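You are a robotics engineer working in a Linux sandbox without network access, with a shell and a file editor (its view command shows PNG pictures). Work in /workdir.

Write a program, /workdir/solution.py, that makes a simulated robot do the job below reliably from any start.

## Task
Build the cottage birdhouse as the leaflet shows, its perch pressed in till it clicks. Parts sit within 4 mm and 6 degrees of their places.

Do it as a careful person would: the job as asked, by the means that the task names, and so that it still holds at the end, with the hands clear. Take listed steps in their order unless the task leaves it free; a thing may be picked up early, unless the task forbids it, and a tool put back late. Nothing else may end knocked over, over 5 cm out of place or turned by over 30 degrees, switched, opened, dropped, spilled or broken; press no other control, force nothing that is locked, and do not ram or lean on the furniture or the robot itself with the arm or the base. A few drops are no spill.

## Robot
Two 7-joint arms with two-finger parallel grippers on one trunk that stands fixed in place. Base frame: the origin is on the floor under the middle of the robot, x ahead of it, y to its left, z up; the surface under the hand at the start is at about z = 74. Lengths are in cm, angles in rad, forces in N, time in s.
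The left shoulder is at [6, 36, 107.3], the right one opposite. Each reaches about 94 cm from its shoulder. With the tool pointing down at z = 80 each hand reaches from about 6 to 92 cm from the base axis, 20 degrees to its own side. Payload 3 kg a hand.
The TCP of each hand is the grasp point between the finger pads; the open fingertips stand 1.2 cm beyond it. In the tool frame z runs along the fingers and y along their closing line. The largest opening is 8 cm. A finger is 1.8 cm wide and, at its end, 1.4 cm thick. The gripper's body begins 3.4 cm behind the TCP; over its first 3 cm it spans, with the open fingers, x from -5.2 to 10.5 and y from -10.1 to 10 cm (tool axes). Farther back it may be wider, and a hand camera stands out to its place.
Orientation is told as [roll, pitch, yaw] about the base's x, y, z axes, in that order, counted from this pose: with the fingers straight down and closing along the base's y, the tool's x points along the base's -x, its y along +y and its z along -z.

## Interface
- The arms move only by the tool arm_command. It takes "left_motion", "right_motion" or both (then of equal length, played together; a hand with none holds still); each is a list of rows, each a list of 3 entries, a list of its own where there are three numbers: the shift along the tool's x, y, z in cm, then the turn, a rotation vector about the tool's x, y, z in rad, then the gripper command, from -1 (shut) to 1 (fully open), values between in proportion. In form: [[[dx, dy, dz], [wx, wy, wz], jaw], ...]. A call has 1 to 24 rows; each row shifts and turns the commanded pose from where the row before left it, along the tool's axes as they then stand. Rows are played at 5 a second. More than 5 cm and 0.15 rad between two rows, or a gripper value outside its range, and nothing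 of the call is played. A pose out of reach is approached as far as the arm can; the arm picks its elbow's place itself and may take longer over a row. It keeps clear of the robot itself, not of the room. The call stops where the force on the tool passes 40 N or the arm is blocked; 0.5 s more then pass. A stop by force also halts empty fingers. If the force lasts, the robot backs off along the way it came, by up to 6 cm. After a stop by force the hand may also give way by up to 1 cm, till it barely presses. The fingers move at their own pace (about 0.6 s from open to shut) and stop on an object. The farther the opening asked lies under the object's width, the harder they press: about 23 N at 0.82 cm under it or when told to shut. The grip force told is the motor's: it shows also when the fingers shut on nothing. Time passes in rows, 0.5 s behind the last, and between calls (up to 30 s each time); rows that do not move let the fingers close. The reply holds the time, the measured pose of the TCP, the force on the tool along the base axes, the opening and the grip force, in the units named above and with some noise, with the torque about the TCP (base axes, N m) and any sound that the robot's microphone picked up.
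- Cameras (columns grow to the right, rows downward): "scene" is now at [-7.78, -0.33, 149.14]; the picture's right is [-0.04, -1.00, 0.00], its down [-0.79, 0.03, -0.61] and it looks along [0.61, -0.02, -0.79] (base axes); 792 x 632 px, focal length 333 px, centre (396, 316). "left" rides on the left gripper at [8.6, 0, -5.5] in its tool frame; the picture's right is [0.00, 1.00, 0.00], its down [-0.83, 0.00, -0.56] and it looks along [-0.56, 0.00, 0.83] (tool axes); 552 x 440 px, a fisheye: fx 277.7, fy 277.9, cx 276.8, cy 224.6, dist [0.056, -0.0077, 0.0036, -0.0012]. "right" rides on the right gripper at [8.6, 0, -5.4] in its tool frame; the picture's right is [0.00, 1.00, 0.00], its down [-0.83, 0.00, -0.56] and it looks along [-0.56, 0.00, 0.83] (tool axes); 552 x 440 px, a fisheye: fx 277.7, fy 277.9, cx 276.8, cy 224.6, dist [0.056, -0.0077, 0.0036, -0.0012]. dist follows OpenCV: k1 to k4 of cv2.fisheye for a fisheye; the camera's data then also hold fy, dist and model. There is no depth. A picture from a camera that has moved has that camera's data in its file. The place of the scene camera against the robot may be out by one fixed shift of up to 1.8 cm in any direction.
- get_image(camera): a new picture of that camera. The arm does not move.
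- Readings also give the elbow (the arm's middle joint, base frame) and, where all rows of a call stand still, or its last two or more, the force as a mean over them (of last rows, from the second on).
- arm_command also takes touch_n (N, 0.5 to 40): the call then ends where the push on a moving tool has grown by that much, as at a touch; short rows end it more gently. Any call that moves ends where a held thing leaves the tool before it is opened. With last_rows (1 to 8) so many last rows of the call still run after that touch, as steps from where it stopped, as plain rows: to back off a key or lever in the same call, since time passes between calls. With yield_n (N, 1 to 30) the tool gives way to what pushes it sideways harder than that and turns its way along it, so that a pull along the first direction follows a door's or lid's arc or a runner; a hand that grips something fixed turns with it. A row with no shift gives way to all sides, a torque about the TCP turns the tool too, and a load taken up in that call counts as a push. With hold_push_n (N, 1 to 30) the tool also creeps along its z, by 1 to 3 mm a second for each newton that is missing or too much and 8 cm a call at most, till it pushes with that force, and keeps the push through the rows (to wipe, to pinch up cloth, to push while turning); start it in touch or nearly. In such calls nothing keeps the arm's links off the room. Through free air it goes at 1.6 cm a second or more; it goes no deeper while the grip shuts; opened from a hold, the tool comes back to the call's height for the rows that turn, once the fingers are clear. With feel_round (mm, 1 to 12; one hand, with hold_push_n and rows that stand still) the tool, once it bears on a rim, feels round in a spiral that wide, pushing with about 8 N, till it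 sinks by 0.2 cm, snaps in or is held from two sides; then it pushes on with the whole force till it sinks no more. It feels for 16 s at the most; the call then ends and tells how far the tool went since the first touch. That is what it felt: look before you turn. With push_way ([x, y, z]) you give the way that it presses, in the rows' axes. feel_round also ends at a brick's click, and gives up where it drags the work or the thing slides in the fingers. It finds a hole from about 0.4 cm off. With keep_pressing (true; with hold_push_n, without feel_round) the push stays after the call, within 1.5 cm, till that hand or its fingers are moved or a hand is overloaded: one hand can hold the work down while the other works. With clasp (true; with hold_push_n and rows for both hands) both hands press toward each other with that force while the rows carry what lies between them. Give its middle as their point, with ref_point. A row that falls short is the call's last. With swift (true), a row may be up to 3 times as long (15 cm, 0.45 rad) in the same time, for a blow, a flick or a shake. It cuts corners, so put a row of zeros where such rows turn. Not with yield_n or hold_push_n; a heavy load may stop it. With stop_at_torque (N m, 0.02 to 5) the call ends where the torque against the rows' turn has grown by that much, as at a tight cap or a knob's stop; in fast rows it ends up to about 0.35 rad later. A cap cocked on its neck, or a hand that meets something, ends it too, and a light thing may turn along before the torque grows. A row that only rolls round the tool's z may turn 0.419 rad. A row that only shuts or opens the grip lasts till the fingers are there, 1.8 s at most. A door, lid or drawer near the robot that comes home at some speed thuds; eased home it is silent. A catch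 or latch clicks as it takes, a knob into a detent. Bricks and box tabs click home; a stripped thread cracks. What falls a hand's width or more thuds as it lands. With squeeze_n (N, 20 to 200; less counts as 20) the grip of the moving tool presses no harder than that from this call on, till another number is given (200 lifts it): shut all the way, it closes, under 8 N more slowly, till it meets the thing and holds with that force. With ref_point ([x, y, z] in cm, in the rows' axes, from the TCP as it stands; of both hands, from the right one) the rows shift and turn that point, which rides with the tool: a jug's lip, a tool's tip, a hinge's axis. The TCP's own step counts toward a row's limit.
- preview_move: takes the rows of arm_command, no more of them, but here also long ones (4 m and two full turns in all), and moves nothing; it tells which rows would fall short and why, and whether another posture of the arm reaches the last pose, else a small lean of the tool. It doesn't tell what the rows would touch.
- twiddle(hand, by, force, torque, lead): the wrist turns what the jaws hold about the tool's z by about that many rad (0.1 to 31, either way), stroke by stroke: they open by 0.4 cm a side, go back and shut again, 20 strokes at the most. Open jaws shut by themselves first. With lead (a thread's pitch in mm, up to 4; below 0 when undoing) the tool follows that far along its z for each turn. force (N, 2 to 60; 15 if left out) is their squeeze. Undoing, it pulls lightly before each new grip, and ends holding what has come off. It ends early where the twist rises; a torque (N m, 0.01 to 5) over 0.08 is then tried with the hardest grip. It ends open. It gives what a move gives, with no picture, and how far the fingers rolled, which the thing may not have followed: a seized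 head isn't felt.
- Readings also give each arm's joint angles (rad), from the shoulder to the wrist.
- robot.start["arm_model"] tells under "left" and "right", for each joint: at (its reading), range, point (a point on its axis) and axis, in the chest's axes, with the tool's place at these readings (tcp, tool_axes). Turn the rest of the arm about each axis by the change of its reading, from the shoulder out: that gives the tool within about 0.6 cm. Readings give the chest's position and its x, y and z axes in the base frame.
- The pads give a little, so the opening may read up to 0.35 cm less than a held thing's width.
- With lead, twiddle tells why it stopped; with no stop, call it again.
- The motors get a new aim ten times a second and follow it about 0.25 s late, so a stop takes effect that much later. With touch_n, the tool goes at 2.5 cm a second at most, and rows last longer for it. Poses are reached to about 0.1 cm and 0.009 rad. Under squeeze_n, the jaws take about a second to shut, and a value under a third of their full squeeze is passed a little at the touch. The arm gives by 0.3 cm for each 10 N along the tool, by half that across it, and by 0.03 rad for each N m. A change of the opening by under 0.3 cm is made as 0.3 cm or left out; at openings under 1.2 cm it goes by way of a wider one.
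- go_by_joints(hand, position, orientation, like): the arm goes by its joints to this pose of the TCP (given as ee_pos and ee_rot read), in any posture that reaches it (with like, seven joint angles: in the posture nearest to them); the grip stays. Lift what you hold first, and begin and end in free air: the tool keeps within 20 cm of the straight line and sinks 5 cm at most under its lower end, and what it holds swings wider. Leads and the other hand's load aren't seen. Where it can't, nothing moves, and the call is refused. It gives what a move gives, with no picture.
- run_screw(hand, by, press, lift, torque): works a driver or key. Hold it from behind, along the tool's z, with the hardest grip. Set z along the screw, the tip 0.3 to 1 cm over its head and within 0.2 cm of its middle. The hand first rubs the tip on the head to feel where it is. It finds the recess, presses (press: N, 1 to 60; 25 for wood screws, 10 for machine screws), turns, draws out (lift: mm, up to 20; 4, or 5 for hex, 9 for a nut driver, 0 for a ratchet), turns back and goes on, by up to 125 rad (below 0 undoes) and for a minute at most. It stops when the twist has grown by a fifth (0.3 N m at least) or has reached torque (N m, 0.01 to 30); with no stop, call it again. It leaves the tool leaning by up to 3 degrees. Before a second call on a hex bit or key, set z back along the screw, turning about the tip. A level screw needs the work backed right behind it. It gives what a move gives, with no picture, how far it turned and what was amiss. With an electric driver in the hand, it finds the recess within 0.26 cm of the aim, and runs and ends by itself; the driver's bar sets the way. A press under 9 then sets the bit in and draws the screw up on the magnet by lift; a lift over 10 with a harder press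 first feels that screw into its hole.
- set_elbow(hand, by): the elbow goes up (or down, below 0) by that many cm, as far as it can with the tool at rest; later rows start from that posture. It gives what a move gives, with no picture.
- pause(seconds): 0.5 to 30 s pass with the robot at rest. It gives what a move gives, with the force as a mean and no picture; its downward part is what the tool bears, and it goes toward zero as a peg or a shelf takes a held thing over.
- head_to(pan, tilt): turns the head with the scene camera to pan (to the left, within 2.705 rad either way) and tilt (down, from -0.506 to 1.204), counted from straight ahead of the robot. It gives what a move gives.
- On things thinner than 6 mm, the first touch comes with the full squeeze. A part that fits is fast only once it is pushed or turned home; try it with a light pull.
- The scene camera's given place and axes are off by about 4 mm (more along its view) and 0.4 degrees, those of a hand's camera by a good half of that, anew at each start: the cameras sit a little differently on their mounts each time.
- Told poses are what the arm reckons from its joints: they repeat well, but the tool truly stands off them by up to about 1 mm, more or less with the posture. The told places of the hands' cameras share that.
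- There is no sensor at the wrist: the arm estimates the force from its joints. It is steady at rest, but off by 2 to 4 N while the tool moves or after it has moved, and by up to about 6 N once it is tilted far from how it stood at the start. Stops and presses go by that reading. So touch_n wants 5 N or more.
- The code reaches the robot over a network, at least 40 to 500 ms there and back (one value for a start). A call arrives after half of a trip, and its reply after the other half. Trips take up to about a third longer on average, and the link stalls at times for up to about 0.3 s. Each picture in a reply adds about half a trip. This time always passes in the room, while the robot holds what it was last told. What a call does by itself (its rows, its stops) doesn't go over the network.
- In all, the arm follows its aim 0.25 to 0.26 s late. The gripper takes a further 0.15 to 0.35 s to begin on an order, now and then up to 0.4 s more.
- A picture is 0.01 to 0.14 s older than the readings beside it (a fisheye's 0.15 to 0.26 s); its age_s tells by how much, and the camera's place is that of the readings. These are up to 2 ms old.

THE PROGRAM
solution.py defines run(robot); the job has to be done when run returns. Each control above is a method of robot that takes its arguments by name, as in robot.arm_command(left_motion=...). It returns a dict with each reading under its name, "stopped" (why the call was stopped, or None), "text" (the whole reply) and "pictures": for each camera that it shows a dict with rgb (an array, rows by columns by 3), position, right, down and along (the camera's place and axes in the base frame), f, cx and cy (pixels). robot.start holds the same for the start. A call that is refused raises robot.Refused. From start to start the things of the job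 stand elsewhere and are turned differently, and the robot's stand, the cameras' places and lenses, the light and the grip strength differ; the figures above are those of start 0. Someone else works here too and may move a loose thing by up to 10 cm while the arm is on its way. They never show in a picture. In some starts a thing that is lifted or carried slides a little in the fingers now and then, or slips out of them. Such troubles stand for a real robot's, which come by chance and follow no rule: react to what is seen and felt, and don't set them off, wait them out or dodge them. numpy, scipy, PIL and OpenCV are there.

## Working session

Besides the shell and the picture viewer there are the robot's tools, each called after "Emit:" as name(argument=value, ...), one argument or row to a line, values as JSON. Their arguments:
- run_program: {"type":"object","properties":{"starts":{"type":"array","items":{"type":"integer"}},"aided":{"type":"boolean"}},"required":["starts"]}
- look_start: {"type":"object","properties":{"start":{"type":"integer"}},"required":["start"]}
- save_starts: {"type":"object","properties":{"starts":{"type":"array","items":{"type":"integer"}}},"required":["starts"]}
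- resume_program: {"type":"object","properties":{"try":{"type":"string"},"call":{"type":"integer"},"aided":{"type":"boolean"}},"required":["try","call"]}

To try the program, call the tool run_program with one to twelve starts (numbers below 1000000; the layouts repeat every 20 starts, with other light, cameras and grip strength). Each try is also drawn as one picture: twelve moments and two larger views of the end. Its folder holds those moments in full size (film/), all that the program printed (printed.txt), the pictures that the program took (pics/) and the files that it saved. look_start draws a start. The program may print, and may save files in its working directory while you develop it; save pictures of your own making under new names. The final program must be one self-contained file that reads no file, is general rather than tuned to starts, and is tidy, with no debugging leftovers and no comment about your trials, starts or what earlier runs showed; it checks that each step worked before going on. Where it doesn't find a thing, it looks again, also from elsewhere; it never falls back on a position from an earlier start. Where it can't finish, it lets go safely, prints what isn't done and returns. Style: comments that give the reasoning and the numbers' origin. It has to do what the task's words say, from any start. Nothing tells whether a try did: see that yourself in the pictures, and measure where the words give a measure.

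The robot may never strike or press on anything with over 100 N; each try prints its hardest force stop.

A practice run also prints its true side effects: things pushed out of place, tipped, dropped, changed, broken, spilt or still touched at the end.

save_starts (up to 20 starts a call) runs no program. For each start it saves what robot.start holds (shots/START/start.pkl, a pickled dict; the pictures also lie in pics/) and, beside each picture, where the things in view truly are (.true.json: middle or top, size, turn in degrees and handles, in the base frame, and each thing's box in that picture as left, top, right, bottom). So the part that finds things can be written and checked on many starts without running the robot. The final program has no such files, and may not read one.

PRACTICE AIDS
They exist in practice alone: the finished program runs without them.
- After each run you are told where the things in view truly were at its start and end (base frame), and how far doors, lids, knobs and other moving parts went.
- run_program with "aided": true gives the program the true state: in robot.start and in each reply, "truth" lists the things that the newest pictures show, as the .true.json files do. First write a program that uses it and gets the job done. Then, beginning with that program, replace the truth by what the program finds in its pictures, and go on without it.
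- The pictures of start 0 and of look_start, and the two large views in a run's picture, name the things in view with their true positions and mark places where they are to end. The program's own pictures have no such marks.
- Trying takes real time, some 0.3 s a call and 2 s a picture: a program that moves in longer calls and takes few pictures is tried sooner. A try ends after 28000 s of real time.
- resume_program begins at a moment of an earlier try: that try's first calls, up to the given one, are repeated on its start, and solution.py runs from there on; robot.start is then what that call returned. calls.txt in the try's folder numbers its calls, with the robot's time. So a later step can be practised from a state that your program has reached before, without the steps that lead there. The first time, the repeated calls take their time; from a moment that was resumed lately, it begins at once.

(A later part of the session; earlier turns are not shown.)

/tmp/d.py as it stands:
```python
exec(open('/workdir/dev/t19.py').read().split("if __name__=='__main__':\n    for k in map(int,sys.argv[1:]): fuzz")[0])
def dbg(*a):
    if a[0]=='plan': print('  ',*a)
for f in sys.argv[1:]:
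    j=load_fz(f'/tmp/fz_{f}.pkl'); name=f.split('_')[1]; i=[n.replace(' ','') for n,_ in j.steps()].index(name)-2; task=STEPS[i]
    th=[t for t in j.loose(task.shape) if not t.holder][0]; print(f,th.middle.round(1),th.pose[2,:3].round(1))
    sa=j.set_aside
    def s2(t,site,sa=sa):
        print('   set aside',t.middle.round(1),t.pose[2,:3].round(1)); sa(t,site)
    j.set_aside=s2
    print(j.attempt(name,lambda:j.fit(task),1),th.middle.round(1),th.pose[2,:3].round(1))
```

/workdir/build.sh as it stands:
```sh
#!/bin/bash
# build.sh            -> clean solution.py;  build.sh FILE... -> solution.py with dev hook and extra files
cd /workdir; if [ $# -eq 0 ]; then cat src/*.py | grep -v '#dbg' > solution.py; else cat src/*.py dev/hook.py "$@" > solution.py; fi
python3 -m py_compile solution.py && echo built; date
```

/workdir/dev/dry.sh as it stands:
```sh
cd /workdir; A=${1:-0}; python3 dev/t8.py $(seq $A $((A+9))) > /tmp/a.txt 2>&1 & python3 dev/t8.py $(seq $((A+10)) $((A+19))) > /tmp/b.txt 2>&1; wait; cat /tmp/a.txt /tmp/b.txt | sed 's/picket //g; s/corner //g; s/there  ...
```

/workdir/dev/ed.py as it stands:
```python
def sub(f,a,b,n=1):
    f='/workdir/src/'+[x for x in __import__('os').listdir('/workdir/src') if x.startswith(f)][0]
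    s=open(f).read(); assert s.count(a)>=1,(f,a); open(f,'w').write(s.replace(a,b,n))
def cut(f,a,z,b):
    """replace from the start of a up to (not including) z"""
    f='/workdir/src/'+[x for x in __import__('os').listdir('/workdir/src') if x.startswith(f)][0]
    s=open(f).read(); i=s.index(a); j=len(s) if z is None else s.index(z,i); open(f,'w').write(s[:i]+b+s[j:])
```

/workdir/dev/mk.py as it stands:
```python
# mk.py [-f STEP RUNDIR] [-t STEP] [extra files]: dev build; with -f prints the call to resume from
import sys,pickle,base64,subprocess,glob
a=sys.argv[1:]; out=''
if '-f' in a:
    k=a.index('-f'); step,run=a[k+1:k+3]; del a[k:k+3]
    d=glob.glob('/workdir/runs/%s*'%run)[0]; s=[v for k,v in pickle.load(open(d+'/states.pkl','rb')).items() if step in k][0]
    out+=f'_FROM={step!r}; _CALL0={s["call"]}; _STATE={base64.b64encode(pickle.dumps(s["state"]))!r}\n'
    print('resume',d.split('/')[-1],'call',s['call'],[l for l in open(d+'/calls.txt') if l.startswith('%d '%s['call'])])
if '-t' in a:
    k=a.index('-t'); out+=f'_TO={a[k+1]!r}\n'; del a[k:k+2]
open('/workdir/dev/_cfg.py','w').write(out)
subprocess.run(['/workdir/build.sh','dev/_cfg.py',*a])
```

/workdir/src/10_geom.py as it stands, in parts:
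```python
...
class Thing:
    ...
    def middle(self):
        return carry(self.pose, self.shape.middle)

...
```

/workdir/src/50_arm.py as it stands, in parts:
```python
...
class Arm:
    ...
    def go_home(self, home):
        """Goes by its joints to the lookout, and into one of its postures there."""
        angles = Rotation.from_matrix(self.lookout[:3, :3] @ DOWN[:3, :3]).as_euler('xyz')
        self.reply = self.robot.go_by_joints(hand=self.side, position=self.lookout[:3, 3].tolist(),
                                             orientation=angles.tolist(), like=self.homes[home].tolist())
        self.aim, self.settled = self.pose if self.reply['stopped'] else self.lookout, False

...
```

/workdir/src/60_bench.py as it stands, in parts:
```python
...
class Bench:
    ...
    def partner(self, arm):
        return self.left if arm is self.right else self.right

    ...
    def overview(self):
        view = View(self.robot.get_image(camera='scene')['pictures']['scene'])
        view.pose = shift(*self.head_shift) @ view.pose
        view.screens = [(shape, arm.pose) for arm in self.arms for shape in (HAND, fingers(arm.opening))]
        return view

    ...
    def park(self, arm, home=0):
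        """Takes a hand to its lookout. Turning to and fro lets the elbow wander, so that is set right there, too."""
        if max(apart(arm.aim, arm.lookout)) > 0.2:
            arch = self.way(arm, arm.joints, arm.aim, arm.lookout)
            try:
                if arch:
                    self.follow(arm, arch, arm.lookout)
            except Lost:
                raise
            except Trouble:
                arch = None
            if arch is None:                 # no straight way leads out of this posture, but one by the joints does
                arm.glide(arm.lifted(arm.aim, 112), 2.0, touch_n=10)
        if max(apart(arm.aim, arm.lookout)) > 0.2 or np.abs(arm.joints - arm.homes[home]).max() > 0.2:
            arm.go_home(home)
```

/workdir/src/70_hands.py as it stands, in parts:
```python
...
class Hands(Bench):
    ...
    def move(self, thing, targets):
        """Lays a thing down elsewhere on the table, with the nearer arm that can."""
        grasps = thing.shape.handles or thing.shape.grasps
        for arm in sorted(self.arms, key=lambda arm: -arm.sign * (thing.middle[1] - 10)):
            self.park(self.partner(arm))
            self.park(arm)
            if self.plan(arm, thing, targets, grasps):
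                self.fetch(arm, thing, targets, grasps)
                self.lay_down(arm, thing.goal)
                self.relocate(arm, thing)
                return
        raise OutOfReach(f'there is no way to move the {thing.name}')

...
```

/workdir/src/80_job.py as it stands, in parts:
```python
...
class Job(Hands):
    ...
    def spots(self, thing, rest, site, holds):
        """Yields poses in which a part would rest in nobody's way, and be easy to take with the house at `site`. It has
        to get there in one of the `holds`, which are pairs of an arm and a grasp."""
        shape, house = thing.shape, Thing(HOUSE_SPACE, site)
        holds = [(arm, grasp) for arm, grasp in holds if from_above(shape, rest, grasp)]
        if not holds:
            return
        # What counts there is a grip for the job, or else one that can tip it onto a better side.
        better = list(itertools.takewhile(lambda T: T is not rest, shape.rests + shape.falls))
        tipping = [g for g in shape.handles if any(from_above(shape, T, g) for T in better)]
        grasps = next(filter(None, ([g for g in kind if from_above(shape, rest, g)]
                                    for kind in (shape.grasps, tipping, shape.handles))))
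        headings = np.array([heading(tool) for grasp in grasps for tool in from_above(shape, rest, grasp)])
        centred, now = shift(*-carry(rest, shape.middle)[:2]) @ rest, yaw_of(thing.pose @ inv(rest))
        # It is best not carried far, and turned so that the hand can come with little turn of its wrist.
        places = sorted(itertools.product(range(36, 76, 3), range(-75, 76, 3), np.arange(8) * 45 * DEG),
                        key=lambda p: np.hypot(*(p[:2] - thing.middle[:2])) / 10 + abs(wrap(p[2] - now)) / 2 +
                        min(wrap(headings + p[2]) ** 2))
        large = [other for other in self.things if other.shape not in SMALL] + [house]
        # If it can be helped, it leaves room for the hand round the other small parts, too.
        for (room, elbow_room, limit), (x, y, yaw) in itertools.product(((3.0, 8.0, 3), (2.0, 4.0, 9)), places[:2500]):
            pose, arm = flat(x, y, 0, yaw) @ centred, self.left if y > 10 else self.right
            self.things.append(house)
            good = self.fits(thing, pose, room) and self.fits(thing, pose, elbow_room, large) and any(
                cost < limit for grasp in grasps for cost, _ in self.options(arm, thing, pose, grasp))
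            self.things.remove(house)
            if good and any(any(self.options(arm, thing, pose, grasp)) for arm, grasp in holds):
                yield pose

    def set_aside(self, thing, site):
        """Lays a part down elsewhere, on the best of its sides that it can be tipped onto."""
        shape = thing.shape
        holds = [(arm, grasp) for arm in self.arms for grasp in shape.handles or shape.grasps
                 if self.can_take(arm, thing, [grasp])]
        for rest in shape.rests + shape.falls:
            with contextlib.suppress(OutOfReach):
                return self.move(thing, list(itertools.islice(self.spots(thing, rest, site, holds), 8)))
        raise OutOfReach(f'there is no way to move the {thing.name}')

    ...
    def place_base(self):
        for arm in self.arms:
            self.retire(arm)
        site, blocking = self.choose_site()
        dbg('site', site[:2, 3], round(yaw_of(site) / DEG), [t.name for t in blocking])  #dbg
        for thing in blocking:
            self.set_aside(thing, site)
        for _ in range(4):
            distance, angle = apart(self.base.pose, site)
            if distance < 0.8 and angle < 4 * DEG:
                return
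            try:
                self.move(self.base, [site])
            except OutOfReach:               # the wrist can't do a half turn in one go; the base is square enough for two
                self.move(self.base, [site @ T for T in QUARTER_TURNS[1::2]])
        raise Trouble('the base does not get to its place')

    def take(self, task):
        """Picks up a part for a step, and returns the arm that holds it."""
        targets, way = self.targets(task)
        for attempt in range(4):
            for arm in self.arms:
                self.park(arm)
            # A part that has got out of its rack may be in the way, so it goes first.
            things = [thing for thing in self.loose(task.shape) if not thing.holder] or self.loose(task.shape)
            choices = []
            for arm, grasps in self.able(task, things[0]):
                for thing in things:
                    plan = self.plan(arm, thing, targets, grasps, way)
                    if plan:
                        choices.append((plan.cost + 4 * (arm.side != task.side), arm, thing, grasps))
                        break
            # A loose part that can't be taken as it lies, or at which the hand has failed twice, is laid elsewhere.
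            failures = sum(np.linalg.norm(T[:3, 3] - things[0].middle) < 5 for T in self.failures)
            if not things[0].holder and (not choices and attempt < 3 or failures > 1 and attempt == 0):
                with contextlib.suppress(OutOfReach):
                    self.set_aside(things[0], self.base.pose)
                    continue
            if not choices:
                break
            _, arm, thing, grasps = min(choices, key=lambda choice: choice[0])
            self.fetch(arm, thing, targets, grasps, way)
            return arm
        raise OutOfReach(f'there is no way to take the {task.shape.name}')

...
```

```bash
cd /workdir && cat > /tmp/e.py <<'EOF'
exec(open('/workdir/dev/ed.py').read())
sub('80','''(shape.grasps, tipping, shape.handles))))''','''(shape.grasps, tipping, [grasp for _, grasp in holds]))))''')
sub('80','''        shape = thing.shape
        holds = [(arm''','''        shape = thing.shape
        self.park_both()
        holds = [(arm''')
sub('80','''        for attempt in range(4):
            for arm in self.arms:
                self.park(arm)
''','''        for attempt in range(4):
            self.park_both()
''')
sub('60','''        for arm in self.arms:
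            self.park(arm)
        yield [self.overview()''','''        self.park_both()
        yield [self.overview()''')
cut('60','''            arm.go_home(home)''',None,'''            arm.go_home(home)

    def park_both(self):
        for arm in self.arms:
            self.park(arm)
''')
sub('70','''        for arm in sorted(self.arms, key=lambda arm: -arm.sign * (thing.middle[1] - 10)):
            self.park(self.partner(arm))
            self.park(arm)
''','''        self.park_both()
        for arm in sorted(self.arms, key=lambda arm: -arm.sign * (thing.middle[1] - 10)):
''')
EOF
python3 /tmp/e.py; python3 dev/mk.py; (python3 /tmp/d.py 12_seedcake 0_picketfence2 14_nestplug 1_seedcake 2_nestplug > /tmp/a.txt 2>&1 & python3 /tmp/d.py 5_seedcake 6_seedcake 7_nestplug 9_nestplug 15_picketfence1 > /tmp/b.txt 2>&1; wait); cat /tmp/a.txt /tmp/b.txt | cut -c1-200
```

```text
built
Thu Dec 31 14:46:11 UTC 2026
12_seedcake [58.8 16.  75.5] [-0.  0. -1.]
   set aside [58.8 16.  75.5] [-0.  0. -1.]
   plan seed cake left 3.0 1 [58.792 15.95  76.3  ] 81 -45
   set aside [69.  12.  75.5] [ 0. -0. -1.]
   plan seed cake left 9.0 0 [69.122 12.454 76.147] -105 135
   set aside [69.  60.  75.5] [-0.5 -0.9 -0. ]
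   plan seed cake left 9.8 0 [69.458 59.542 75.963] -45 -45
   plan seed cake left 1.9 1 [72.   60.   76.85] 15 -60
True [45.3  3.  76.3] [0. 0. 1.]
0_picketfence2 [35.4  7.7 74.3] [0. 1. 0.]
   set aside [35.4  7.7 74.3] [0. 1. 0.]
   plan picket fence right 2.4 0 [35.326  7.804 76.1  ] 140 45
   set aside [60.  18.  74.3] [0. 1. 0.]
   plan picket fence left 4.3 0 [61.006 19.006 75.573] 45 -135
   plan picket fence left 8.9 4 [60.  15.  78.8] -135 0
True [46.8  5.  77.6] [0. 0. 1.]
14_nestplug [ 42.3 -65.4  75.5] [-0.  0. -1.]
   set aside [ 42.3 -65.4  75.5] [-0.  0. -1.]
   plan nest plug right 6.8 0 [ 42.969 -65.323  75.97 ] 3 0
nestplug: kinematics
False [ 42.  -63.   76.2] [-0.5  0.9  0. ]
1_seedcake [ 42.7 -62.1  75.5] [-1.  0.  0.]
   set aside [ 42.7 -62.1  75.5] [-1.  0.  0.]
   plan seed cake right 7.6 0 [ 43.281 -61.916  75.963] 14 60
   plan seed cake right 2.1 1 [ 48.   -66.    76.85] -30 60
True [47.3 -3.  76.3] [0. 0. 1.]
2_nestplug [ 47.3 -30.1  75.5] [-0.  0. -1.]
   set aside [ 47.3 -30.1  75.5] [-0.  0. -1.]
   plan nest plug right 8.2 4 [ 46.936 -29.554  75.97 ] 127 0
   set aside [ 51.  -60.   76.2] [-0.5  0.9 -0. ]
   plan nest plug right 5.5 0 [ 51.647 -60.     76.66 ] 0 60
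   plan nest plug right 1.0 0 [ 54.   -63.    76.85] -30 60
True [55.5 -3.  76.3] [0. 0. 1.]
5_seedcake [ 77.8 -45.2  75.5] [-0.  0. -1.]
   set aside [ 77.8 -45.2  75.5] [-0.  0. -1.]
   plan seed cake right 8.2 0 [ 77.66  -45.67   76.147] 77 -135
   set aside [ 69.  -54.   75.5] [-0.5 -0.9 -0. ]
   plan seed cake right 18.9 1 [ 69.333 -53.667  76.14 ] -135 -105
   plan seed cake right 1.4 0 [ 69.   -51.    76.85] -15 60
True [45.3 -1.  76.3] [0. 0. 1.]
6_seedcake [ 44.2 -52.4  75.5] [-1.  0.  0.]
   set aside [ 44.2 -52.4  75.5] [-1.  0.  0.]
   plan seed cake right 9.9 0 [ 43.734 -51.936  75.963] 134 105
seedcake: there is no clear way for the right hand
False [ 44.2 -52.4  78. ] [-1. -0. -0.]
7_nestplug [ 63.4 -34.   75.5] [-0.  0. -1.]
   set aside [ 63.4 -34.   75.5] [-0.  0. -1.]
   plan nest plug right 6.5 1 [ 63.563 -34.42   76.147] 109 135
   set aside [ 57.  -45.   76.2] [-0.9 -0.5 -0. ]
   plan nest plug right 5.5 0 [ 57.333 -45.333  76.837] 135 45
   plan nest plug right 2.5 1 [ 54.   -48.    76.85] 15 60
True [57.5 -1.  76.3] [0. 0. 1.]
9_nestplug [ 57.2 -46.9  75.5] [-0.  0. -1.]
   set aside [ 57.2 -46.9  75.5] [-0.  0. -1.]
   plan nest plug right 5.5 0 [ 57.142 -47.398  76.147] 88 0
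   set aside [ 54.  -57.   76.2] [-0.  1.  0.]
   plan nest plug right 7.3 0 [ 53.53  -57.     76.837] 0 30
   plan nest plug right 2.6 1 [ 51.   -54.    76.85] 60 60
True [59.5 -3.  76.3] [0. 0. 1.]
15_picketfence1 [60.8 14.7 74.3] [0. 1. 0.]
   set aside [60.8 14.7 74.3] [0. 1. 0.]
   plan picket fence left 1.4 0 [60.817 14.808 76.1  ] -86 -90
   set aside [75.  15.  74.3] [0. 1. 0.]
   plan picket fence left 5.0 0 [75.    16.423 75.573] 90 -135
   plan picket fence left 8.1 3 [66.  15.  78.8] -135 0
True [44.8 -7.  77.6] [0. 0. 1.]
```

```bash
cd /workdir && time bash dev/dry.sh; python3 dev/mk.py
```

```text
0: [55. -1.] -90 ['finch'] 7s [window 1: right] [fence 1: left] 
1: [55. -3.] -90 [] 12s [perch: left] 
2: [53. -3.] -90 [] 5s [window 1: right] [perch: left] 
3: [55. -7.] -90 ['finch'] 7s [finch: left] 
4: [53. -1.] -90 ['perch'] 4s 
5: [53. -1.] -90 [] 9s 
6: [53. -1.] -90 ['perch'] 6s 
7: [55. -1.] -90 ['finch', 'perch'] 6s [finch: left] 
8: [53. -1.] -90 ['finch'] 7s [perch: left] 
9: [57. -3.] -90 [] 9s 
10: [53. -1.] -90 [] 5s 
11: [53. -5.] -90 [] 5s 
12: [53.  3.] -90 ['finch'] 13s 
13: [53. -3.] -90 ['finch', 'perch'] 6s 
14: [53. -5.] -90 ['perch'] 11s 
15: [53. -1.] -90 ['finch', 'perch'] 5s jump [finch: left] 
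16: [53. -1.] -90 [] 13s detour 
17: [ 53. -13.] -90 ['perch'] 13s 
18: [53. -1.] -90 ['perch'] 21s (finch slack -0.06) 
19: [53. -1.] -90 [] 6s [perch: left] 
built
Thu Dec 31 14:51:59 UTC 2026
real	4m29.526s
user	8m9.215s
sys	0m0.268s
```

Emit:
run_program(
  starts=[256,260,243,244,245,246,247,248,249,250,251,252],
  aided=true,
)

```text
start 256: the program ran to its end; ended at 1230 s after 649 calls; force stops 0; side effects: none; picture: runs/034_start256/film.png
truly, at the start (base frame, cm): birdhouse base middle [57.1, 1.8, 75.1], turned -126.0 degrees; nest plug middle [40.5, -43.7, 75.5], turned 127.0 degrees; seed cake middle [71.2, -54.8, 75.5], turned -111.0 degrees; corner post middle [58.5, 38.6, 80.8], turned -84.0 degrees; corner post middle [64.2, 39.2, 80.8], turned -84.0 degrees; corner post middle [70.0, 39.9, 80.8], turned -84.0 degrees; corner post middle [75.7, 40.5, 80.8], turned -84.0 degrees; window wall middle [42.6, 24.7, 80.3], turned -91.0 degrees; window wall middle [48.6, 24.6, 80.3], turned -91.0 degrees; entrance wall middle [54.1, 24.5, 82.9], turned -91.0 degrees; gable wall middle [60.3, 24.4, 82.9], turned -91.0 degrees; picket fence middle [44.0, -27.0, 77.4], turned -77.0 degrees; picket fence middle [49.0, -25.8, 77.4], turned -77.0 degrees; birdhouse roof middle [67.7, -28.9, 79.0], turned 112.0 degrees; carved finch middle [55.5, -53.2, 74.9], turned 142.0 degrees; perch middle [52.4, -18.0, 74.6], turned -103.0 degrees
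truly, at the end (base frame, cm): birdhouse base middle [53.0, -1.0, 75.1], turned -90.0 degrees; nest plug middle [55.4, -1.0, 76.3], turned -130.0 degrees; seed cake middle [45.3, -1.0, 76.3], turned -62.0 degrees; corner post middle [60.5, -6.4, 80.8], turned -179.0 degrees; corner post middle [60.5, 4.6, 80.8], turned 178.0 degrees; corner post middle [50.4, -6.5, 80.8], turned -180.0 degrees; corner post middle [50.4, 4.5, 80.8], turned -179.0 degrees; window wall middle [55.5, -6.4, 81.7], turned -180.0 degrees; window wall middle [55.5, 4.6, 81.7], turned -180.0 degrees; entrance wall middle [49.9, -1.0, 84.3], turned -90.0 degrees; gable wall middle [60.4, -1.0, 84.3], turned -90.0 degrees; picket fence middle [44.7, -7.0, 77.6], turned 91.0 degrees; picket fence middle [44.6, 5.0, 77.6], turned -90.0 degrees; birdhouse roof middle [55.4, -1.0, 90.0], turned 90.0 degrees; carved finch middle [55.4, -0.6, 96.4], turned -89.0 degrees; perch middle [47.7, -1.0, 82.2], turned -90.0 degrees
finch: the finch has slipped out of the fingers
The birdhouse is built.

start 260: the program ran to its end; ended at 1416 s after 675 calls; force stops 0; side effects: none; picture: runs/034_start260/film.png
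truly, at the start (base frame, cm): birdhouse base middle [65.3, 2.4, 75.1], turned -2.0 degrees; nest plug middle [36.4, -45.1, 75.5], turned 44.0 degrees; seed cake middle [32.3, -13.9, 75.5], turned -149.0 degrees; corner post middle [35.7, 41.5, 80.8], turned -107.0 degrees; corner post middle [41.3, 39.8, 80.8], turned -107.0 degrees; corner post middle [46.8, 38.0, 80.8], turned -107.0 degrees; corner post middle [52.3, 36.3, 80.8], turned -107.0 degrees; window wall middle [31.3, 20.7, 80.3], turned -89.0 degrees; window wall middle [37.3, 20.9, 80.3], turned -89.0 degrees; entrance wall middle [42.8, 20.9, 82.9], turned -89.0 degrees; gable wall middle [49.0, 21.1, 82.9], turned -89.0 degrees; picket fence middle [34.3, -27.7, 77.4], turned -98.0 degrees; picket fence middle [39.5, -28.5, 77.4], turned -98.0 degrees; birdhouse roof middle [54.9, -31.1, 79.0], turned 178.0 degrees; carved finch middle [43.6, -6.1, 74.9], turned 55.0 degrees; perch middle [43.1, -13.6, 74.6], turned -100.0 degrees
truly, at the end (base frame, cm): birdhouse base middle [53.4, 3.1, 75.1], turned -90.0 degrees; nest plug middle [56.0, 3.1, 76.3], turned 177.0 degrees; seed cake middle [45.7, 3.0, 76.3], turned -84.0 degrees; corner post middle [50.9, 8.6, 80.8], turned -179.0 degrees; corner post middle [50.9, -2.4, 80.8], turned 179.0 degrees; corner post middle [61.0, 8.6, 80.8], turned 178.0 degrees; corner post middle [60.9, -2.5, 80.8], turned -179.0 degrees; window wall middle [55.9, -2.5, 81.7], turned -1.0 degrees; window wall middle [55.9, 8.6, 81.7], turned -180.0 degrees; entrance wall middle [50.5, 3.0, 84.3], turned -90.0 degrees; gable wall middle [61.0, 3.1, 84.3], turned -90.0 degrees; picket fence middle [45.1, -2.9, 77.6], turned 90.0 degrees; picket fence middle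 [45.2, 9.1, 77.6], turned 90.0 degrees; birdhouse roof middle [56.1, 3.1, 90.0], turned 90.0 degrees; carved finch middle [56.1, 3.4, 96.4], turned -90.0 degrees; perch middle [48.2, 3.0, 82.2], turned -90.0 degrees
seed cake: the jaws missed the seed cake
The birdhouse is built.

start 243: the program ran to its end; ended at 1250 s after 681 calls; force stops 0; side effects: none; picture: runs/034_start243/film.png
truly, at the start (base frame, cm): birdhouse base middle [61.3, -14.0, 75.1], turned 91.0 degrees; nest plug middle [52.1, -34.3, 75.5], turned -153.0 degrees; seed cake middle [54.2, -54.2, 75.5], turned 38.0 degrees; corner post middle [46.3, 34.1, 80.8], turned -107.0 degrees; corner post middle [51.9, 32.4, 80.8], turned -107.0 degrees; corner post middle [57.4, 30.7, 80.8], turned -107.0 degrees; corner post middle [63.0, 29.0, 80.8], turned -107.0 degrees; window wall middle [46.9, 15.5, 80.3], turned -104.0 degrees; window wall middle [52.8, 14.0, 80.3], turned -104.0 degrees; entrance wall middle [58.1, 12.7, 82.9], turned -104.0 degrees; gable wall middle [64.1, 11.2, 82.9], turned -104.0 degrees; picket fence middle [38.0, -33.7, 77.4], turned -89.0 degrees; picket fence middle [43.2, -33.7, 77.4], turned -89.0 degrees; birdhouse roof middle [69.2, -41.6, 79.0], turned -162.0 degrees; carved finch middle [43.9, -3.1, 74.9], turned -100.0 degrees; perch middle [39.7, -13.0, 74.6], turned -79.0 degrees
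truly, at the end (base frame, cm): birdhouse base middle [55.0, -6.9, 75.1], turned -90.0 degrees; seed cake middle [47.4, -7.0, 76.3], turned 105.0 degrees; corner post middle [62.6, -12.4, 80.8], turned -179.0 degrees; corner post middle [52.6, -12.4, 80.8], turned 178.0 degrees; corner post middle [52.5, -1.4, 80.8], turned -178.0 degrees; window wall middle [57.7, -12.4, 81.7], turned -180.0 degrees; entrance wall middle [52.2, -6.9, 84.3], turned -90.0 degrees; picket fence middle [46.8, -12.9, 77.6], turned 91.0 degrees; picket fence middle [46.7, -1.0, 77.6], turned 90.0 degrees; birdhouse roof middle [57.7, -6.9, 90.0], turned -90.0 degrees; carved finch middle [57.6, -6.4, 96.4], turned -90.0 degrees; perch middle [49.9, -6.9, 82.2], turned -90.0 degrees; trim rack middle [40.6, -37.0, 75.0], turned -89.0 degrees; post rack middle [54.7, 31.5, 75.1], turned -107.0 degrees
The birdhouse is built.

start 244: the program ran to its end; ended at 1559 s after 819 calls; force stops 0; side effects: none; picture: runs/034_start244/film.png
truly, at the start (base frame, cm): birdhouse base middle [65.0, -4.3, 75.1], turned -33.0 degrees; nest plug middle [46.6, -39.9, 75.5], turned -77.0 degrees; seed cake middle [40.0, -34.8, 75.5], turned 83.0 degrees; corner post middle [50.4, 47.5, 80.8], turned -113.0 degrees; corner post middle [55.7, 45.3, 80.8], turned -113.0 degrees; corner post middle [61.1, 43.0, 80.8], turned -113.0 degrees; corner post middle [66.4, 40.8, 80.8], turned -113.0 degrees; window wall middle [42.3, 25.5, 80.3], turned -84.0 degrees; window wall middle [48.2, 26.1, 80.3], turned -84.0 degrees; entrance wall middle [53.8, 26.7, 82.9], turned -84.0 degrees; gable wall middle [59.9, 27.4, 82.9], turned -84.0 degrees; picket fence middle [37.9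, -20.0, 77.4], turned -81.0 degrees; picket fence middle [43.0, -19.2, 77.4], turned -81.0 degrees; birdhouse roof middle [75.1, -33.3, 79.0], turned -72.0 degrees; carved finch middle [54.4, -27.3, 74.9], turned 137.0 degrees; perch middle [45.1, -5.1, 74.6], turned -81.0 degrees
truly, at the end (base frame, cm): birdhouse base middle [53.4, -1.0, 75.1], turned -90.0 degrees; nest plug middle [55.9, -1.1, 76.3], turned -26.0 degrees; seed cake middle [45.7, -1.1, 76.3], turned -152.0 degrees; corner post middle [50.9, 4.5, 80.8], turned -89.0 degrees; corner post middle [50.9, -6.5, 80.8], turned 179.0 degrees; corner post middle [60.9, 4.5, 80.8], turned 178.0 degrees; corner post middle [60.9, -6.5, 80.8], turned -179.0 degrees; window wall middle [55.8, -6.5, 81.7], turned 179.0 degrees; window wall middle [55.8, 4.5, 81.7], turned -179.0 degrees; entrance wall middle [50.4, -1.0, 84.3], turned -90.0 degrees; gable wall middle [60.9, -1.0, 84.3], turned -90.0 degrees; picket fence middle [45.1, -7.0, 77.6], turned -90.0 degrees; picket fence middle [45.1, 5.0, 77.6], turned -90.0 degrees; birdhouse roof middle [56.0, -1.0, 90.0], turned -90.0 degrees; carved finch middle [56.0, -0.6, 96.4], turned -90.0 degrees; perch middle [48.2, -1.0, 82.2], turned -90.0 degrees
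seed cake: the jaws missed the seed cake
corner post 4: the corner post has slipped out of the fingers
The birdhouse is built.

start 245: the program ran to its end; ended at 1384 s after 657 calls; force stops 0; side effects: none; picture: runs/034_start245/film.png
truly, at the start (base frame, cm): birdhouse base middle [65.0, -7.9, 75.1], turned 76.0 degrees; nest plug middle [56.3, -56.9, 75.5], turned -176.0 degrees; seed cake middle [74.4, -54.3, 75.5], turned 148.0 degrees; corner post middle [43.0, 31.4, 80.8], turned -72.0 degrees; corner post middle [48.5, 33.2, 80.8], turned -72.0 degrees; corner post middle [54.0, 34.9, 80.8], turned -72.0 degrees; corner post middle [59.6, 36.7, 80.8], turned -72.0 degrees; window wall middle [54.5, 18.3, 80.3], turned -88.0 degrees; window wall middle [60.5, 18.5, 80.3], turned -88.0 degrees; entrance wall middle [66.0, 18.6, 82.9], turned -88.0 degrees; gable wall middle [72.2, 18.8, 82.9], turned -88.0 degrees; picket fence middle [48.5, -30.4, 77.4], turned -105.0 degrees; picket fence middle [53.5, -31.7, 77.4], turned -105.0 degrees; birdhouse roof middle [70.5, -35.2, 79.0], turned 114.0 degrees; carved finch middle [54.2, -49.9, 74.9], turned 82.0 degrees; perch middle [47.6, -17.7, 74.6], turned -70.0 degrees
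truly, at the end (base frame, cm): birdhouse base middle [53.2, -1.1, 75.1], turned -90.0 degrees; nest plug middle [55.6, -1.1, 76.3], turned -98.0 degrees; seed cake middle [45.5, -1.2, 76.3], turned -161.0 degrees; corner post middle [60.7, -6.6, 80.8], turned -179.0 degrees; corner post middle [60.7, 4.5, 80.8], turned 178.0 degrees; corner post middle [50.7, -6.6, 80.8], turned 178.0 degrees; corner post middle [50.7, 4.4, 80.8], turned -178.0 degrees; window wall middle [55.7, -6.6, 81.7], turned 180.0 degrees; window wall middle [55.6, 4.5, 81.7], turned -179.0 degrees; entrance wall middle [50.2, -1.0, 84.3], turned -90.0 degrees; gable wall middle [60.7, -1.0, 84.3], turned -90.0 degrees; picket fence middle [44.9, -7.1, 77.6], turned 90.0 degrees; picket fence middle [44.9, 4.9, 77.6], turned -90.0 degrees; birdhouse roof middle [55.8, -1.0, 90.0], turned 90.0 degrees; carved finch middle [55.8, -0.6, 96.4], turned -90.0 degrees; perch middle [48.0, -1.0, 82.2], turned -90.0 degrees
finch: the jaws missed the finch
The birdhouse is built.

start 246: the program ran to its end; ended at 1265 s after 654 calls; force stops 0; side effects: none; picture: runs/034_start246/film.png
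truly, at the start (base frame, cm): birdhouse base middle [57.9, 8.6, 75.1], turned -93.0 degrees; nest plug middle [53.3, -47.2, 75.5], turned -28.0 degrees; seed cake middle [43.9, -45.5, 75.5], turned -138.0 degrees; corner post middle [50.7, 44.5, 80.8], turned -83.0 degrees; corner post middle [56.4, 45.3, 80.8], turned -83.0 degrees; corner post middle [62.2, 46.0, 80.8], turned -83.0 degrees; corner post middle [67.9, 46.7, 80.8], turned -83.0 degrees; window wall middle [56.8, 31.2, 80.3], turned -89.0 degrees; window wall middle [62.8, 31.4, 80.3], turned -89.0 degrees; entrance wall middle [68.4, 31.5, 82.9], turned -89.0 degrees; gable wall middle [74.6, 31.6, 82.9], turned -89.0 degrees; picket fence middle [44.0, -19.2, 77.4], turned -91.0 degrees; picket fence middle [49.2, -19.2, 77.4], turned -91.0 degrees; birdhouse roof middle [72.2, -17.8, 79.0], turned -109.0 degrees; carved finch middle [53.6, -28.5, 74.9], turned 58.0 degrees; perch middle [53.2, -5.2, 74.6], turned -65.0 degrees
truly, at the end (base frame, cm): birdhouse base middle [53.1, -1.0, 75.1], turned -90.0 degrees; nest plug middle [55.6, -1.1, 76.3], turned 23.0 degrees; seed cake middle [45.3, -1.0, 76.3], turned -56.0 degrees; corner post middle [60.5, -6.6, 80.8], turned -178.0 degrees; corner post middle [60.6, 4.4, 80.8], turned 177.0 degrees; corner post middle [50.5, -6.5, 80.8], turned 178.0 degrees; corner post middle [50.6, 4.5, 80.8], turned -89.0 degrees; window wall middle [55.6, -6.6, 81.7], turned 179.0 degrees; window wall middle [55.6, 4.5, 81.7], turned -180.0 degrees; entrance wall middle [50.1, -1.1, 84.3], turned -90.0 degrees; gable wall middle [60.5, -1.1, 84.3], turned -90.0 degrees; picket fence middle [44.7, -7.0, 77.6], turned -90.0 degrees; picket fence middle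 [44.8, 5.0, 77.6], turned -90.0 degrees; birdhouse roof middle [55.6, -1.1, 90.0], turned -90.0 degrees; carved finch middle [55.6, -0.7, 96.4], turned -90.0 degrees; perch middle [47.8, -1.1, 82.2], turned -90.0 degrees
The birdhouse is built.

start 247: the program ran to its end; ended at 1608 s after 728 calls; force stops 0; side effects: none; picture: runs/034_start247/film.png
truly, at the start (base frame, cm): birdhouse base middle [66.7, 4.7, 75.1], turned -90.0 degrees; nest plug middle [59.7, -48.5, 75.5], turned 77.0 degrees; seed cake middle [46.0, -42.0, 75.5], turned -78.0 degrees; corner post middle [54.8, 38.7, 80.8], turned -69.0 degrees; corner post middle [60.2, 40.8, 80.8], turned -69.0 degrees; corner post middle [65.6, 43.0, 80.8], turned -69.0 degrees; corner post middle [71.0, 45.1, 80.8], turned -69.0 degrees; window wall middle [61.8, 26.1, 80.3], turned -94.0 degrees; window wall middle [67.7, 25.7, 80.3], turned -94.0 degrees; entrance wall middle [73.3, 25.3, 82.9], turned -94.0 degrees; gable wall middle [79.4, 25.0, 82.9], turned -94.0 degrees; picket fence middle [47.3, -25.4, 77.4], turned -76.0 degrees; picket fence middle [52.4, -24.1, 77.4], turned -76.0 degrees; birdhouse roof middle [69.1, -22.3, 79.0], turned 6.0 degrees; carved finch middle [51.3, -5.9, 74.9], turned -119.0 degrees; perch middle [61.9, -9.2, 74.6], turned -107.0 degrees
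truly, at the end (base frame, cm): birdhouse base middle [55.4, -0.9, 75.1], turned -90.0 degrees; nest plug middle [57.9, -0.9, 76.3], turned 139.0 degrees; seed cake middle [47.7, -1.0, 76.3], turned -7.0 degrees; corner post middle [52.9, 4.6, 80.8], turned -180.0 degrees; corner post middle [52.9, -6.4, 80.8], turned 179.0 degrees; corner post middle [62.9, 4.6, 80.8], turned -180.0 degrees; corner post middle [62.9, -6.5, 80.8], turned -179.0 degrees; window wall middle [57.8, -6.4, 81.7], turned 179.0 degrees; window wall middle [57.8, 4.6, 81.7], turned -180.0 degrees; entrance wall middle [52.4, -1.0, 84.3], turned -90.0 degrees; gable wall middle [62.9, -0.9, 84.3], turned -90.0 degrees; picket fence middle [47.1, -7.0, 77.6], turned 90.0 degrees; picket fence middle [47.1, 5.0, 77.6], turned -90.0 degrees; birdhouse roof middle [58.0, -1.0, 90.0], turned -90.0 degrees; carved finch middle [58.1, -0.6, 96.4], turned -90.0 degrees; perch middle [50.2, -1.0, 82.2], turned -90.0 degrees
The birdhouse is built.

start 248: the program ran to its end; ended at 1232 s after 625 calls; force stops 0; side effects: none; picture: runs/034_start248/film.png
truly, at the start (base frame, cm): birdhouse base middle [60.3, -5.3, 75.1], turned -166.0 degrees; nest plug middle [61.0, -51.2, 75.5], turned 18.0 degrees; seed cake middle [42.9, -60.9, 75.5], turned -121.0 degrees; corner post middle [41.6, 40.1, 80.8], turned -114.0 degrees; corner post middle [46.9, 37.8, 80.8], turned -114.0 degrees; corner post middle [52.2, 35.4, 80.8], turned -114.0 degrees; corner post middle [57.5, 33.0, 80.8], turned -114.0 degrees; window wall middle [49.6, 18.2, 80.3], turned -80.0 degrees; window wall middle [55.5, 19.3, 80.3], turned -80.0 degrees; entrance wall middle [61.0, 20.2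, 82.9], turned -80.0 degrees; gable wall middle [67.1, 21.3, 82.9], turned -80.0 degrees; picket fence middle [44.0, -32.1, 77.4], turned -125.0 degrees; picket fence middle [48.3, -35.1, 77.4], turned -125.0 degrees; birdhouse roof middle [73.8, -33.2, 79.0], turned 3.0 degrees; carved finch middle [40.8, -2.7, 74.9], turned 51.0 degrees; perch middle [38.7, -14.5, 74.6], turned -61.0 degrees
truly, at the end (base frame, cm): birdhouse base middle [53.1, -1.1, 75.1], turned -90.0 degrees; nest plug middle [55.5, -1.1, 76.3], turned 88.0 degrees; seed cake middle [45.3, -1.1, 76.3], turned -134.0 degrees; corner post middle [60.5, -6.6, 80.8], turned -180.0 degrees; corner post middle [60.6, 4.4, 80.8], turned 179.0 degrees; corner post middle [50.5, -6.6, 80.8], turned -180.0 degrees; corner post middle [50.6, 4.5, 80.8], turned 180.0 degrees; window wall middle [55.6, -6.5, 81.7], turned 180.0 degrees; window wall middle [55.6, 4.5, 81.7], turned -180.0 degrees; entrance wall middle [50.0, -1.0, 84.3], turned -90.0 degrees; gable wall middle [60.6, -1.1, 84.3], turned -90.0 degrees; picket fence middle [44.7, -7.1, 77.6], turned 90.0 degrees; picket fence middle [44.8, 4.9, 77.6], turned 90.0 degrees; birdhouse roof middle [55.5, -1.0, 90.0], turned -90.0 degrees; carved finch middle [55.6, -0.7, 96.4], turned -90.0 degrees; perch middle [47.8, -1.0, 82.2], turned -90.0 degrees
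The birdhouse is built.

start 249: the program ran to its end; ended at 1197 s after 615 calls; force stops 0; side effects: none; picture: runs/034_start249/film.png
truly, at the start (base frame, cm): birdhouse base middle [66.2, -7.6, 75.1], turned -83.0 degrees; nest plug middle [55.1, -48.3, 75.5], turned 112.0 degrees; seed cake middle [43.4, -46.6, 75.5], turned 138.0 degrees; corner post middle [53.8, 39.3, 80.8], turned -107.0 degrees; corner post middle [59.4, 37.7, 80.8], turned -107.0 degrees; corner post middle [64.9, 36.0, 80.8], turned -107.0 degrees; corner post middle [70.5, 34.3, 80.8], turned -107.0 degrees; window wall middle [52.8, 16.3, 80.3], turned -83.0 degrees; window wall middle [58.8, 17.0, 80.3], turned -83.0 degrees; entrance wall middle [64.3, 17.7, 82.9], turned -83.0 degrees; gable wall middle [70.4, 18.4, 82.9], turned -83.0 degrees; picket fence middle [54.4, -28.7, 77.4], turned -119.0 degrees; picket fence middle [58.9, -31.3, 77.4], turned -119.0 degrees; birdhouse roof middle [77.9, -31.8, 79.0], turned -109.0 degrees; carved finch middle [79.1, -47.7, 74.9], turned -31.0 degrees; perch middle [41.9, -9.3, 74.6], turned -111.0 degrees
truly, at the end (base frame, cm): birdhouse base middle [57.2, -2.9, 75.1], turned -90.0 degrees; nest plug middle [59.7, -2.9, 76.3], turned -176.0 degrees; seed cake middle [49.5, -2.9, 76.3], turned 147.0 degrees; corner post middle [64.7, -8.4, 80.8], turned -179.0 degrees; corner post middle [64.7, 2.6, 80.8], turned 178.0 degrees; corner post middle [54.6, -8.4, 80.8], turned -180.0 degrees; corner post middle [54.7, 2.6, 80.8], turned -180.0 degrees; window wall middle [59.6, -8.4, 81.7], turned 180.0 degrees; window wall middle [59.7, 2.6, 81.7], turned 180.0 degrees; entrance wall middle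 [54.1, -2.8, 84.3], turned -90.0 degrees; gable wall middle [64.6, -2.8, 84.3], turned -90.0 degrees; picket fence middle [48.9, -8.9, 77.6], turned 90.0 degrees; picket fence middle [48.9, 3.1, 77.6], turned 90.0 degrees; birdhouse roof middle [59.6, -2.8, 90.0], turned -90.0 degrees; carved finch middle [59.5, -2.4, 96.4], turned -90.0 degrees; perch middle [51.9, -2.8, 82.2], turned -90.0 degrees
finch: there is no way to take the finch
The birdhouse is built.

start 250: the program ran to its end; ended at 1297 s after 626 calls; force stops 0; side effects: none; picture: runs/034_start250/film.png
truly, at the start (base frame, cm): birdhouse base middle [66.0, -1.8, 75.1], turned -103.0 degrees; nest plug middle [60.8, -52.3, 75.5], turned 88.0 degrees; seed cake middle [43.2, -47.4, 75.5], turned -7.0 degrees; corner post middle [39.2, 33.1, 80.8], turned -72.0 degrees; corner post middle [44.7, 34.8, 80.8], turned -72.0 degrees; corner post middle [50.3, 36.6, 80.8], turned -72.0 degrees; corner post middle [55.8, 38.3, 80.8], turned -72.0 degrees; window wall middle [44.1, 20.1, 80.3], turned -88.0 degrees; window wall middle [50.1, 20.4, 80.3], turned -88.0 degrees; entrance wall middle [55.7, 20.6, 82.9], turned -88.0 degrees; gable wall middle [61.8, 20.9, 82.9], turned -88.0 degrees; picket fence middle [40.2, -31.1, 77.4], turned -88.0 degrees; picket fence middle [45.4, -30.9, 77.4], turned -88.0 degrees; birdhouse roof middle [62.7, -29.1, 79.0], turned 117.0 degrees; carved finch middle [46.1, -43.9, 75.8], turned -77.0 degrees; perch middle [40.0, -16.7, 74.6], turned -84.0 degrees
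truly, at the end (base frame, cm): birdhouse base middle [53.0, -1.0, 75.1], turned -90.0 degrees; nest plug middle [55.5, -1.0, 76.3], turned 154.0 degrees; seed cake middle [45.3, -1.0, 76.3], turned 157.0 degrees; corner post middle [60.6, -6.5, 80.8], turned -179.0 degrees; corner post middle [60.6, 4.5, 80.8], turned 178.0 degrees; corner post middle [50.5, -6.5, 80.8], turned 178.0 degrees; corner post middle [50.6, 4.5, 80.8], turned -178.0 degrees; window wall middle [55.6, -6.5, 81.7], turned 179.0 degrees; window wall middle [55.5, 4.6, 81.7], turned 180.0 degrees; entrance wall middle [50.2, -0.9, 84.3], turned -90.0 degrees; gable wall middle [60.6, -0.9, 84.3], turned -90.0 degrees; picket fence middle [44.7, -6.9, 77.6], turned 90.0 degrees; picket fence middle [44.8, 5.1, 77.6], turned -90.0 degrees; birdhouse roof middle [55.7, -0.9, 90.0], turned 90.0 degrees; carved finch middle [55.7, -0.5, 96.4], turned -90.0 degrees; perch middle [47.9, -0.9, 82.2], turned -90.0 degrees
The birdhouse is built.

start 251: the program ran to its end; ended at 1206 s after 619 calls; force stops 1, the hardest at 40 N; side effects: none; picture: runs/034_start251/film.png
truly, at the start (base frame, cm): birdhouse base middle [57.5, -8.5, 75.1], turned -90.0 degrees; nest plug middle [52.3, -26.2, 75.5], turned 147.0 degrees; seed cake middle [48.0, -60.6, 75.5], turned 116.0 degrees; corner post middle [41.0, 28.1, 80.8], turned -81.0 degrees; corner post middle [46.7, 29.1, 80.8], turned -81.0 degrees; corner post middle [52.4, 30.0, 80.8], turned -81.0 degrees; corner post middle [58.2, 30.9, 80.8], turned -81.0 degrees; window wall middle [44.8, 14.1, 80.3], turned -86.0 degrees; window wall middle [50.7, 14.5, 80.3], turned -86.0 degrees; entrance wall middle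 [56.3, 14.8, 82.9], turned -86.0 degrees; gable wall middle [62.4, 15.2, 82.9], turned -86.0 degrees; picket fence middle [41.6, -39.3, 77.4], turned -99.0 degrees; picket fence middle [46.7, -40.1, 77.4], turned -99.0 degrees; birdhouse roof middle [73.4, -39.6, 79.0], turned -16.0 degrees; carved finch middle [31.3, -50.9, 74.9], turned -28.0 degrees; perch middle [39.9, -19.5, 74.6], turned -112.0 degrees
truly, at the end (base frame, cm): birdhouse base middle [53.3, -4.9, 75.1], turned -90.0 degrees; nest plug middle [55.9, -5.0, 76.3], turned 133.0 degrees; seed cake middle [45.6, -5.0, 76.3], turned -160.0 degrees; corner post middle [50.8, 0.6, 80.8], turned 90.0 degrees; corner post middle [50.8, -10.4, 80.8], turned 180.0 degrees; corner post middle [60.9, 0.5, 80.8], turned 178.0 degrees; corner post middle [60.8, -10.5, 80.8], turned -179.0 degrees; window wall middle [55.7, -10.4, 81.7], turned 179.0 degrees; window wall middle [55.8, 0.6, 81.7], turned 180.0 degrees; entrance wall middle [50.4, -5.0, 84.3], turned -90.0 degrees; gable wall middle [60.8, -5.0, 84.3], turned -90.0 degrees; picket fence middle [45.0, -10.9, 77.6], turned 90.0 degrees; picket fence middle [45.0, 1.0, 77.6], turned 90.0 degrees; birdhouse roof middle [55.9, -5.0, 90.0], turned -90.0 degrees; carved finch middle [55.8, -4.6, 96.4], turned -90.0 degrees; perch middle [48.1, -5.0, 82.2], turned -90.0 degrees
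seed cake: the jaws missed the seed cake
The birdhouse is built.

start 252: the program ran to its end; ended at 1280 s after 695 calls; force stops 0; side effects: none; picture: runs/034_start252/film.png
truly, at the start (base frame, cm): birdhouse base middle [58.9, 6.2, 75.1], turned 107.0 degrees; nest plug middle [64.3, -36.6, 75.5], turned 147.0 degrees; seed cake middle [40.3, -36.7, 75.5], turned 92.0 degrees; corner post middle [49.4, 48.0, 80.8], turned -101.0 degrees; corner post middle [55.1, 46.9, 80.8], turned -101.0 degrees; corner post middle [60.8, 45.8, 80.8], turned -101.0 degrees; corner post middle [66.5, 44.8, 80.8], turned -101.0 degrees; window wall middle [49.4, 29.3, 80.3], turned -83.0 degrees; window wall middle [55.4, 30.0, 80.3], turned -83.0 degrees; entrance wall middle [60.9, 30.6, 82.9], turned -83.0 degrees; gable wall middle [67.0, 31.3, 82.9], turned -83.0 degrees; picket fence middle [49.5, -28.0, 77.4], turned -78.0 degrees; picket fence middle [54.6, -26.9, 77.4], turned -78.0 degrees; birdhouse roof middle [80.4, -22.2, 79.0], turned -158.0 degrees; carved finch middle [56.3, -12.3, 74.9], turned -118.0 degrees; perch middle [47.5, -12.4, 74.6], turned -101.0 degrees
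truly, at the end (base frame, cm): birdhouse base middle [53.1, -1.0, 75.1], turned -90.0 degrees; nest plug middle [55.5, -1.1, 76.3], turned -179.0 degrees; seed cake middle [45.4, -1.1, 76.3], turned 178.0 degrees; corner post middle [50.6, 4.5, 80.8], turned -177.0 degrees; corner post middle [50.6, -6.5, 80.8], turned 178.0 degrees; corner post middle [60.6, 4.5, 80.8], turned 178.0 degrees; corner post middle [60.6, -6.5, 80.8], turned -89.0 degrees; window wall middle [55.6, -6.6, 81.7], turned 180.0 degrees; window wall middle [55.5, 4.5, 81.7], turned -180.0 degrees; entrance wall middle [50.2, -1.0, 84.3], turned -90.0 degrees; gable wall middle [60.6, -1.0, 84.3], turned -90.0 degrees; picket fence middle [44.8, -7.1, 77.6], turned -90.0 degrees; picket fence middle [44.8, 5.0, 77.6], turned -90.0 degrees; birdhouse roof middle [55.8, -1.0, 90.0], turned 90.0 degrees; carved finch middle [55.8, -0.6, 96.4], turned -89.0 degrees; perch middle [47.9, -1.0, 82.2], turned -90.0 degrees
The birdhouse is built.
```

```bash
cd /workdir && cp -r src /tmp/src_bak9 && cat dev/sum.sh && bash dev/sum.sh 034 2>&1 | cut -c1-260 | head -60
```

```text
#!/bin/bash
# sum.sh RUNPREFIX: one line a step
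for d in /workdir/runs/$1*; do echo "# $(basename $d)"; grep -v " fit \|line_up\|changed by as much\| rel \| calib\| width \| press " $(ls $d/log.txt $d/printed.txt 2>/dev/null|head -1) | sed 's/^   \. //; s/ call \([0-9]*\) clock.*/ @\1/; s/\(left [-0-9.]*\) \[.*/\1/; s/corner post/post/g; s/ wall//g; s/  */ /g; s/arm_command stopped: //; s/; the commanded pose is now the measured one//' | cut -c1-${2:-130} | tr '\n' ';' | sed 's/==/|/g'; echo; done
# 034_start243
| survey @0;locate 2 base 1.0 0.98 [2.96 2.96] True;| base @47;site [55. -7.] -90 ['finch'];plan finch right 4.0 0 [43.148 -2.947 75.6 ] 170 90;locate 11 finch 0.8 0.96 [2.72 1.84 1.53 2.13 2.73 1.84 1.83 2.13] True;locate 12 finch 0.86 0.95 [2.76 1.9 1.83 2.1
# 034_start244
| survey @0;locate 2 base 1.0 0.97 [2.94 2.94] True;| base @46;site [53. -1.] -90 ['perch'];plan perch right 2.8 0 [45.179 -5.107 75.601] 9 0;locate 11 perch 0.9 0.94 [2.44 2.13 2.78 2.78 2.5 2.44 2.5 2.12 2.78 2.78 2.49 2.46] True;plan perch right 4.9 1 [44.6
# 034_start245
| survey @0;locate 2 base 1.0 0.98 [2.96 2.96] True;| base @44;site [53. -1.] -90 [];plan base right 4.3 1 [68.004 -8.608 76.356] 76 -90;locate 11 base 1.0 0.92 [2.84 2.13] True;locate 12 base 1.0 0.92 [2.84 2.15] True;| seed cake @64;plan seed cake right 1.4 
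# 034_start246
| survey @0;locate 2 base 1.0 0.98 [2.96 2.96] True;| base @47;site [53. -1.] -90 ['perch'];plan perch right 2.0 0 [52.967 -4.872 75.351] 25 135;locate 11 perch 0.87 0.91 [2.41 1.92 2.39 2.4 2.4 2.69 2.39 2.03 2.38 2.4 2.38 2.69] True;locate 12 perch 0.94 0.86
# 034_start247
| survey @0;locate 2 base 1.0 0.98 [2.96 2.96] True;| base @44;site [55. -1.] -90 ['finch', 'perch'];plan finch right 2.5 1 [50.229 -5.835 75.35 ] 149 45;locate 10 finch 0.05 0.0 [0.04 0.02 0.01 0.05 0.04 0.02 0.01 0.05] False;seek finch [11, 12, 13, 14] 0.93 
# 034_start248
| survey @0;locate 2 base 1.0 0.98 [2.96 2.96] True;| base @45;site [53. -1.] -90 ['finch'];plan finch right 3.3 0 [41.441 -3.063 75.6 ] -40 0;locate 11 finch 0.83 0.96 [2.75 1.91 1.92 2.19 2.75 1.95 2.03 2.17] True;locate 12 finch 0.81 0.96 [2.73 1.94 2.03 2.
# 034_start249
| survey @0;locate 2 base 1.0 0.97 [2.95 2.95] True;| base @46;site [57. -3.] -90 [];plan base right 1.2 0 [63.193 -7.983 76.22 ] 97 90;locate 11 base 1.0 0.92 [2.85 2.1 ] True;locate 12 base 1.0 0.92 [2.84 2.05] True;| seed cake @64;plan seed cake right 3.9 4
# 034_start250
| survey @0;locate 2 base 1.0 0.98 [2.95 2.95] True;| base @46;site [53. -1.] -90 [];plan base right 1.2 0 [63.108 -1.129 76.256] 77 90;locate 11 base 1.0 0.92 [2.85 2.07] True;locate 12 base 1.0 0.92 [2.84 2.14] True;| seed cake @63;plan seed cake right 4.2 1
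# 034_start251
| survey @0;locate 2 base 1.0 0.97 [2.95 2.95] True;| base @48;site [53. -5.] -90 [];plan base right 1.6 0 [54.436 -8.601 76.248] 91 90;locate 11 base 1.0 0.93 [2.86 2.86] True;call 57 stopped in row 1 (right hand): the force on the tool passed its limit at 40
# 034_start252
| survey @0;locate 2 base 0.97 0.99 [2.94 2.94] True;| base @47;site [53. -1.] -90 ['finch', 'perch'];plan finch right 3.1 1 [ 55.374 -11.561 75.35 ] 152 45;locate 11 finch 0.79 0.96 [2.7 1.74 1.72 2.13 2.7 1.74 1.72 2.12] True;locate 12 finch 0.74 0.94 [2.6 1
# 034_start256
| survey @0;locate 2 base 1.0 0.97 [2.94 2.94] True;| base @48;site [53. -1.] -90 [];plan base right 1.2 0 [54.573 3.611 76.214] 54 90;locate 11 base 1.0 0.92 [2.83 2.16] True;locate 12 base 1.0 0.92 [2.83 1.96] True;| seed cake @66;plan seed cake right 1.4 0 
# 034_start260
| survey @0;locate 2 base 1.0 0.97 [2.94 2.94] True;| base @45;site [53. 3.] -90 ['finch'];plan finch right 3.2 1 [44.447 -6.528 75.35 ] -37 0;locate 10 finch 0.78 0.94 [2.66 1.69 1.68 2.08 2.66 1.71 1.69 2.08] True;locate 11 finch 0.78 0.92 [2.61 1.79 1.68 2.
```

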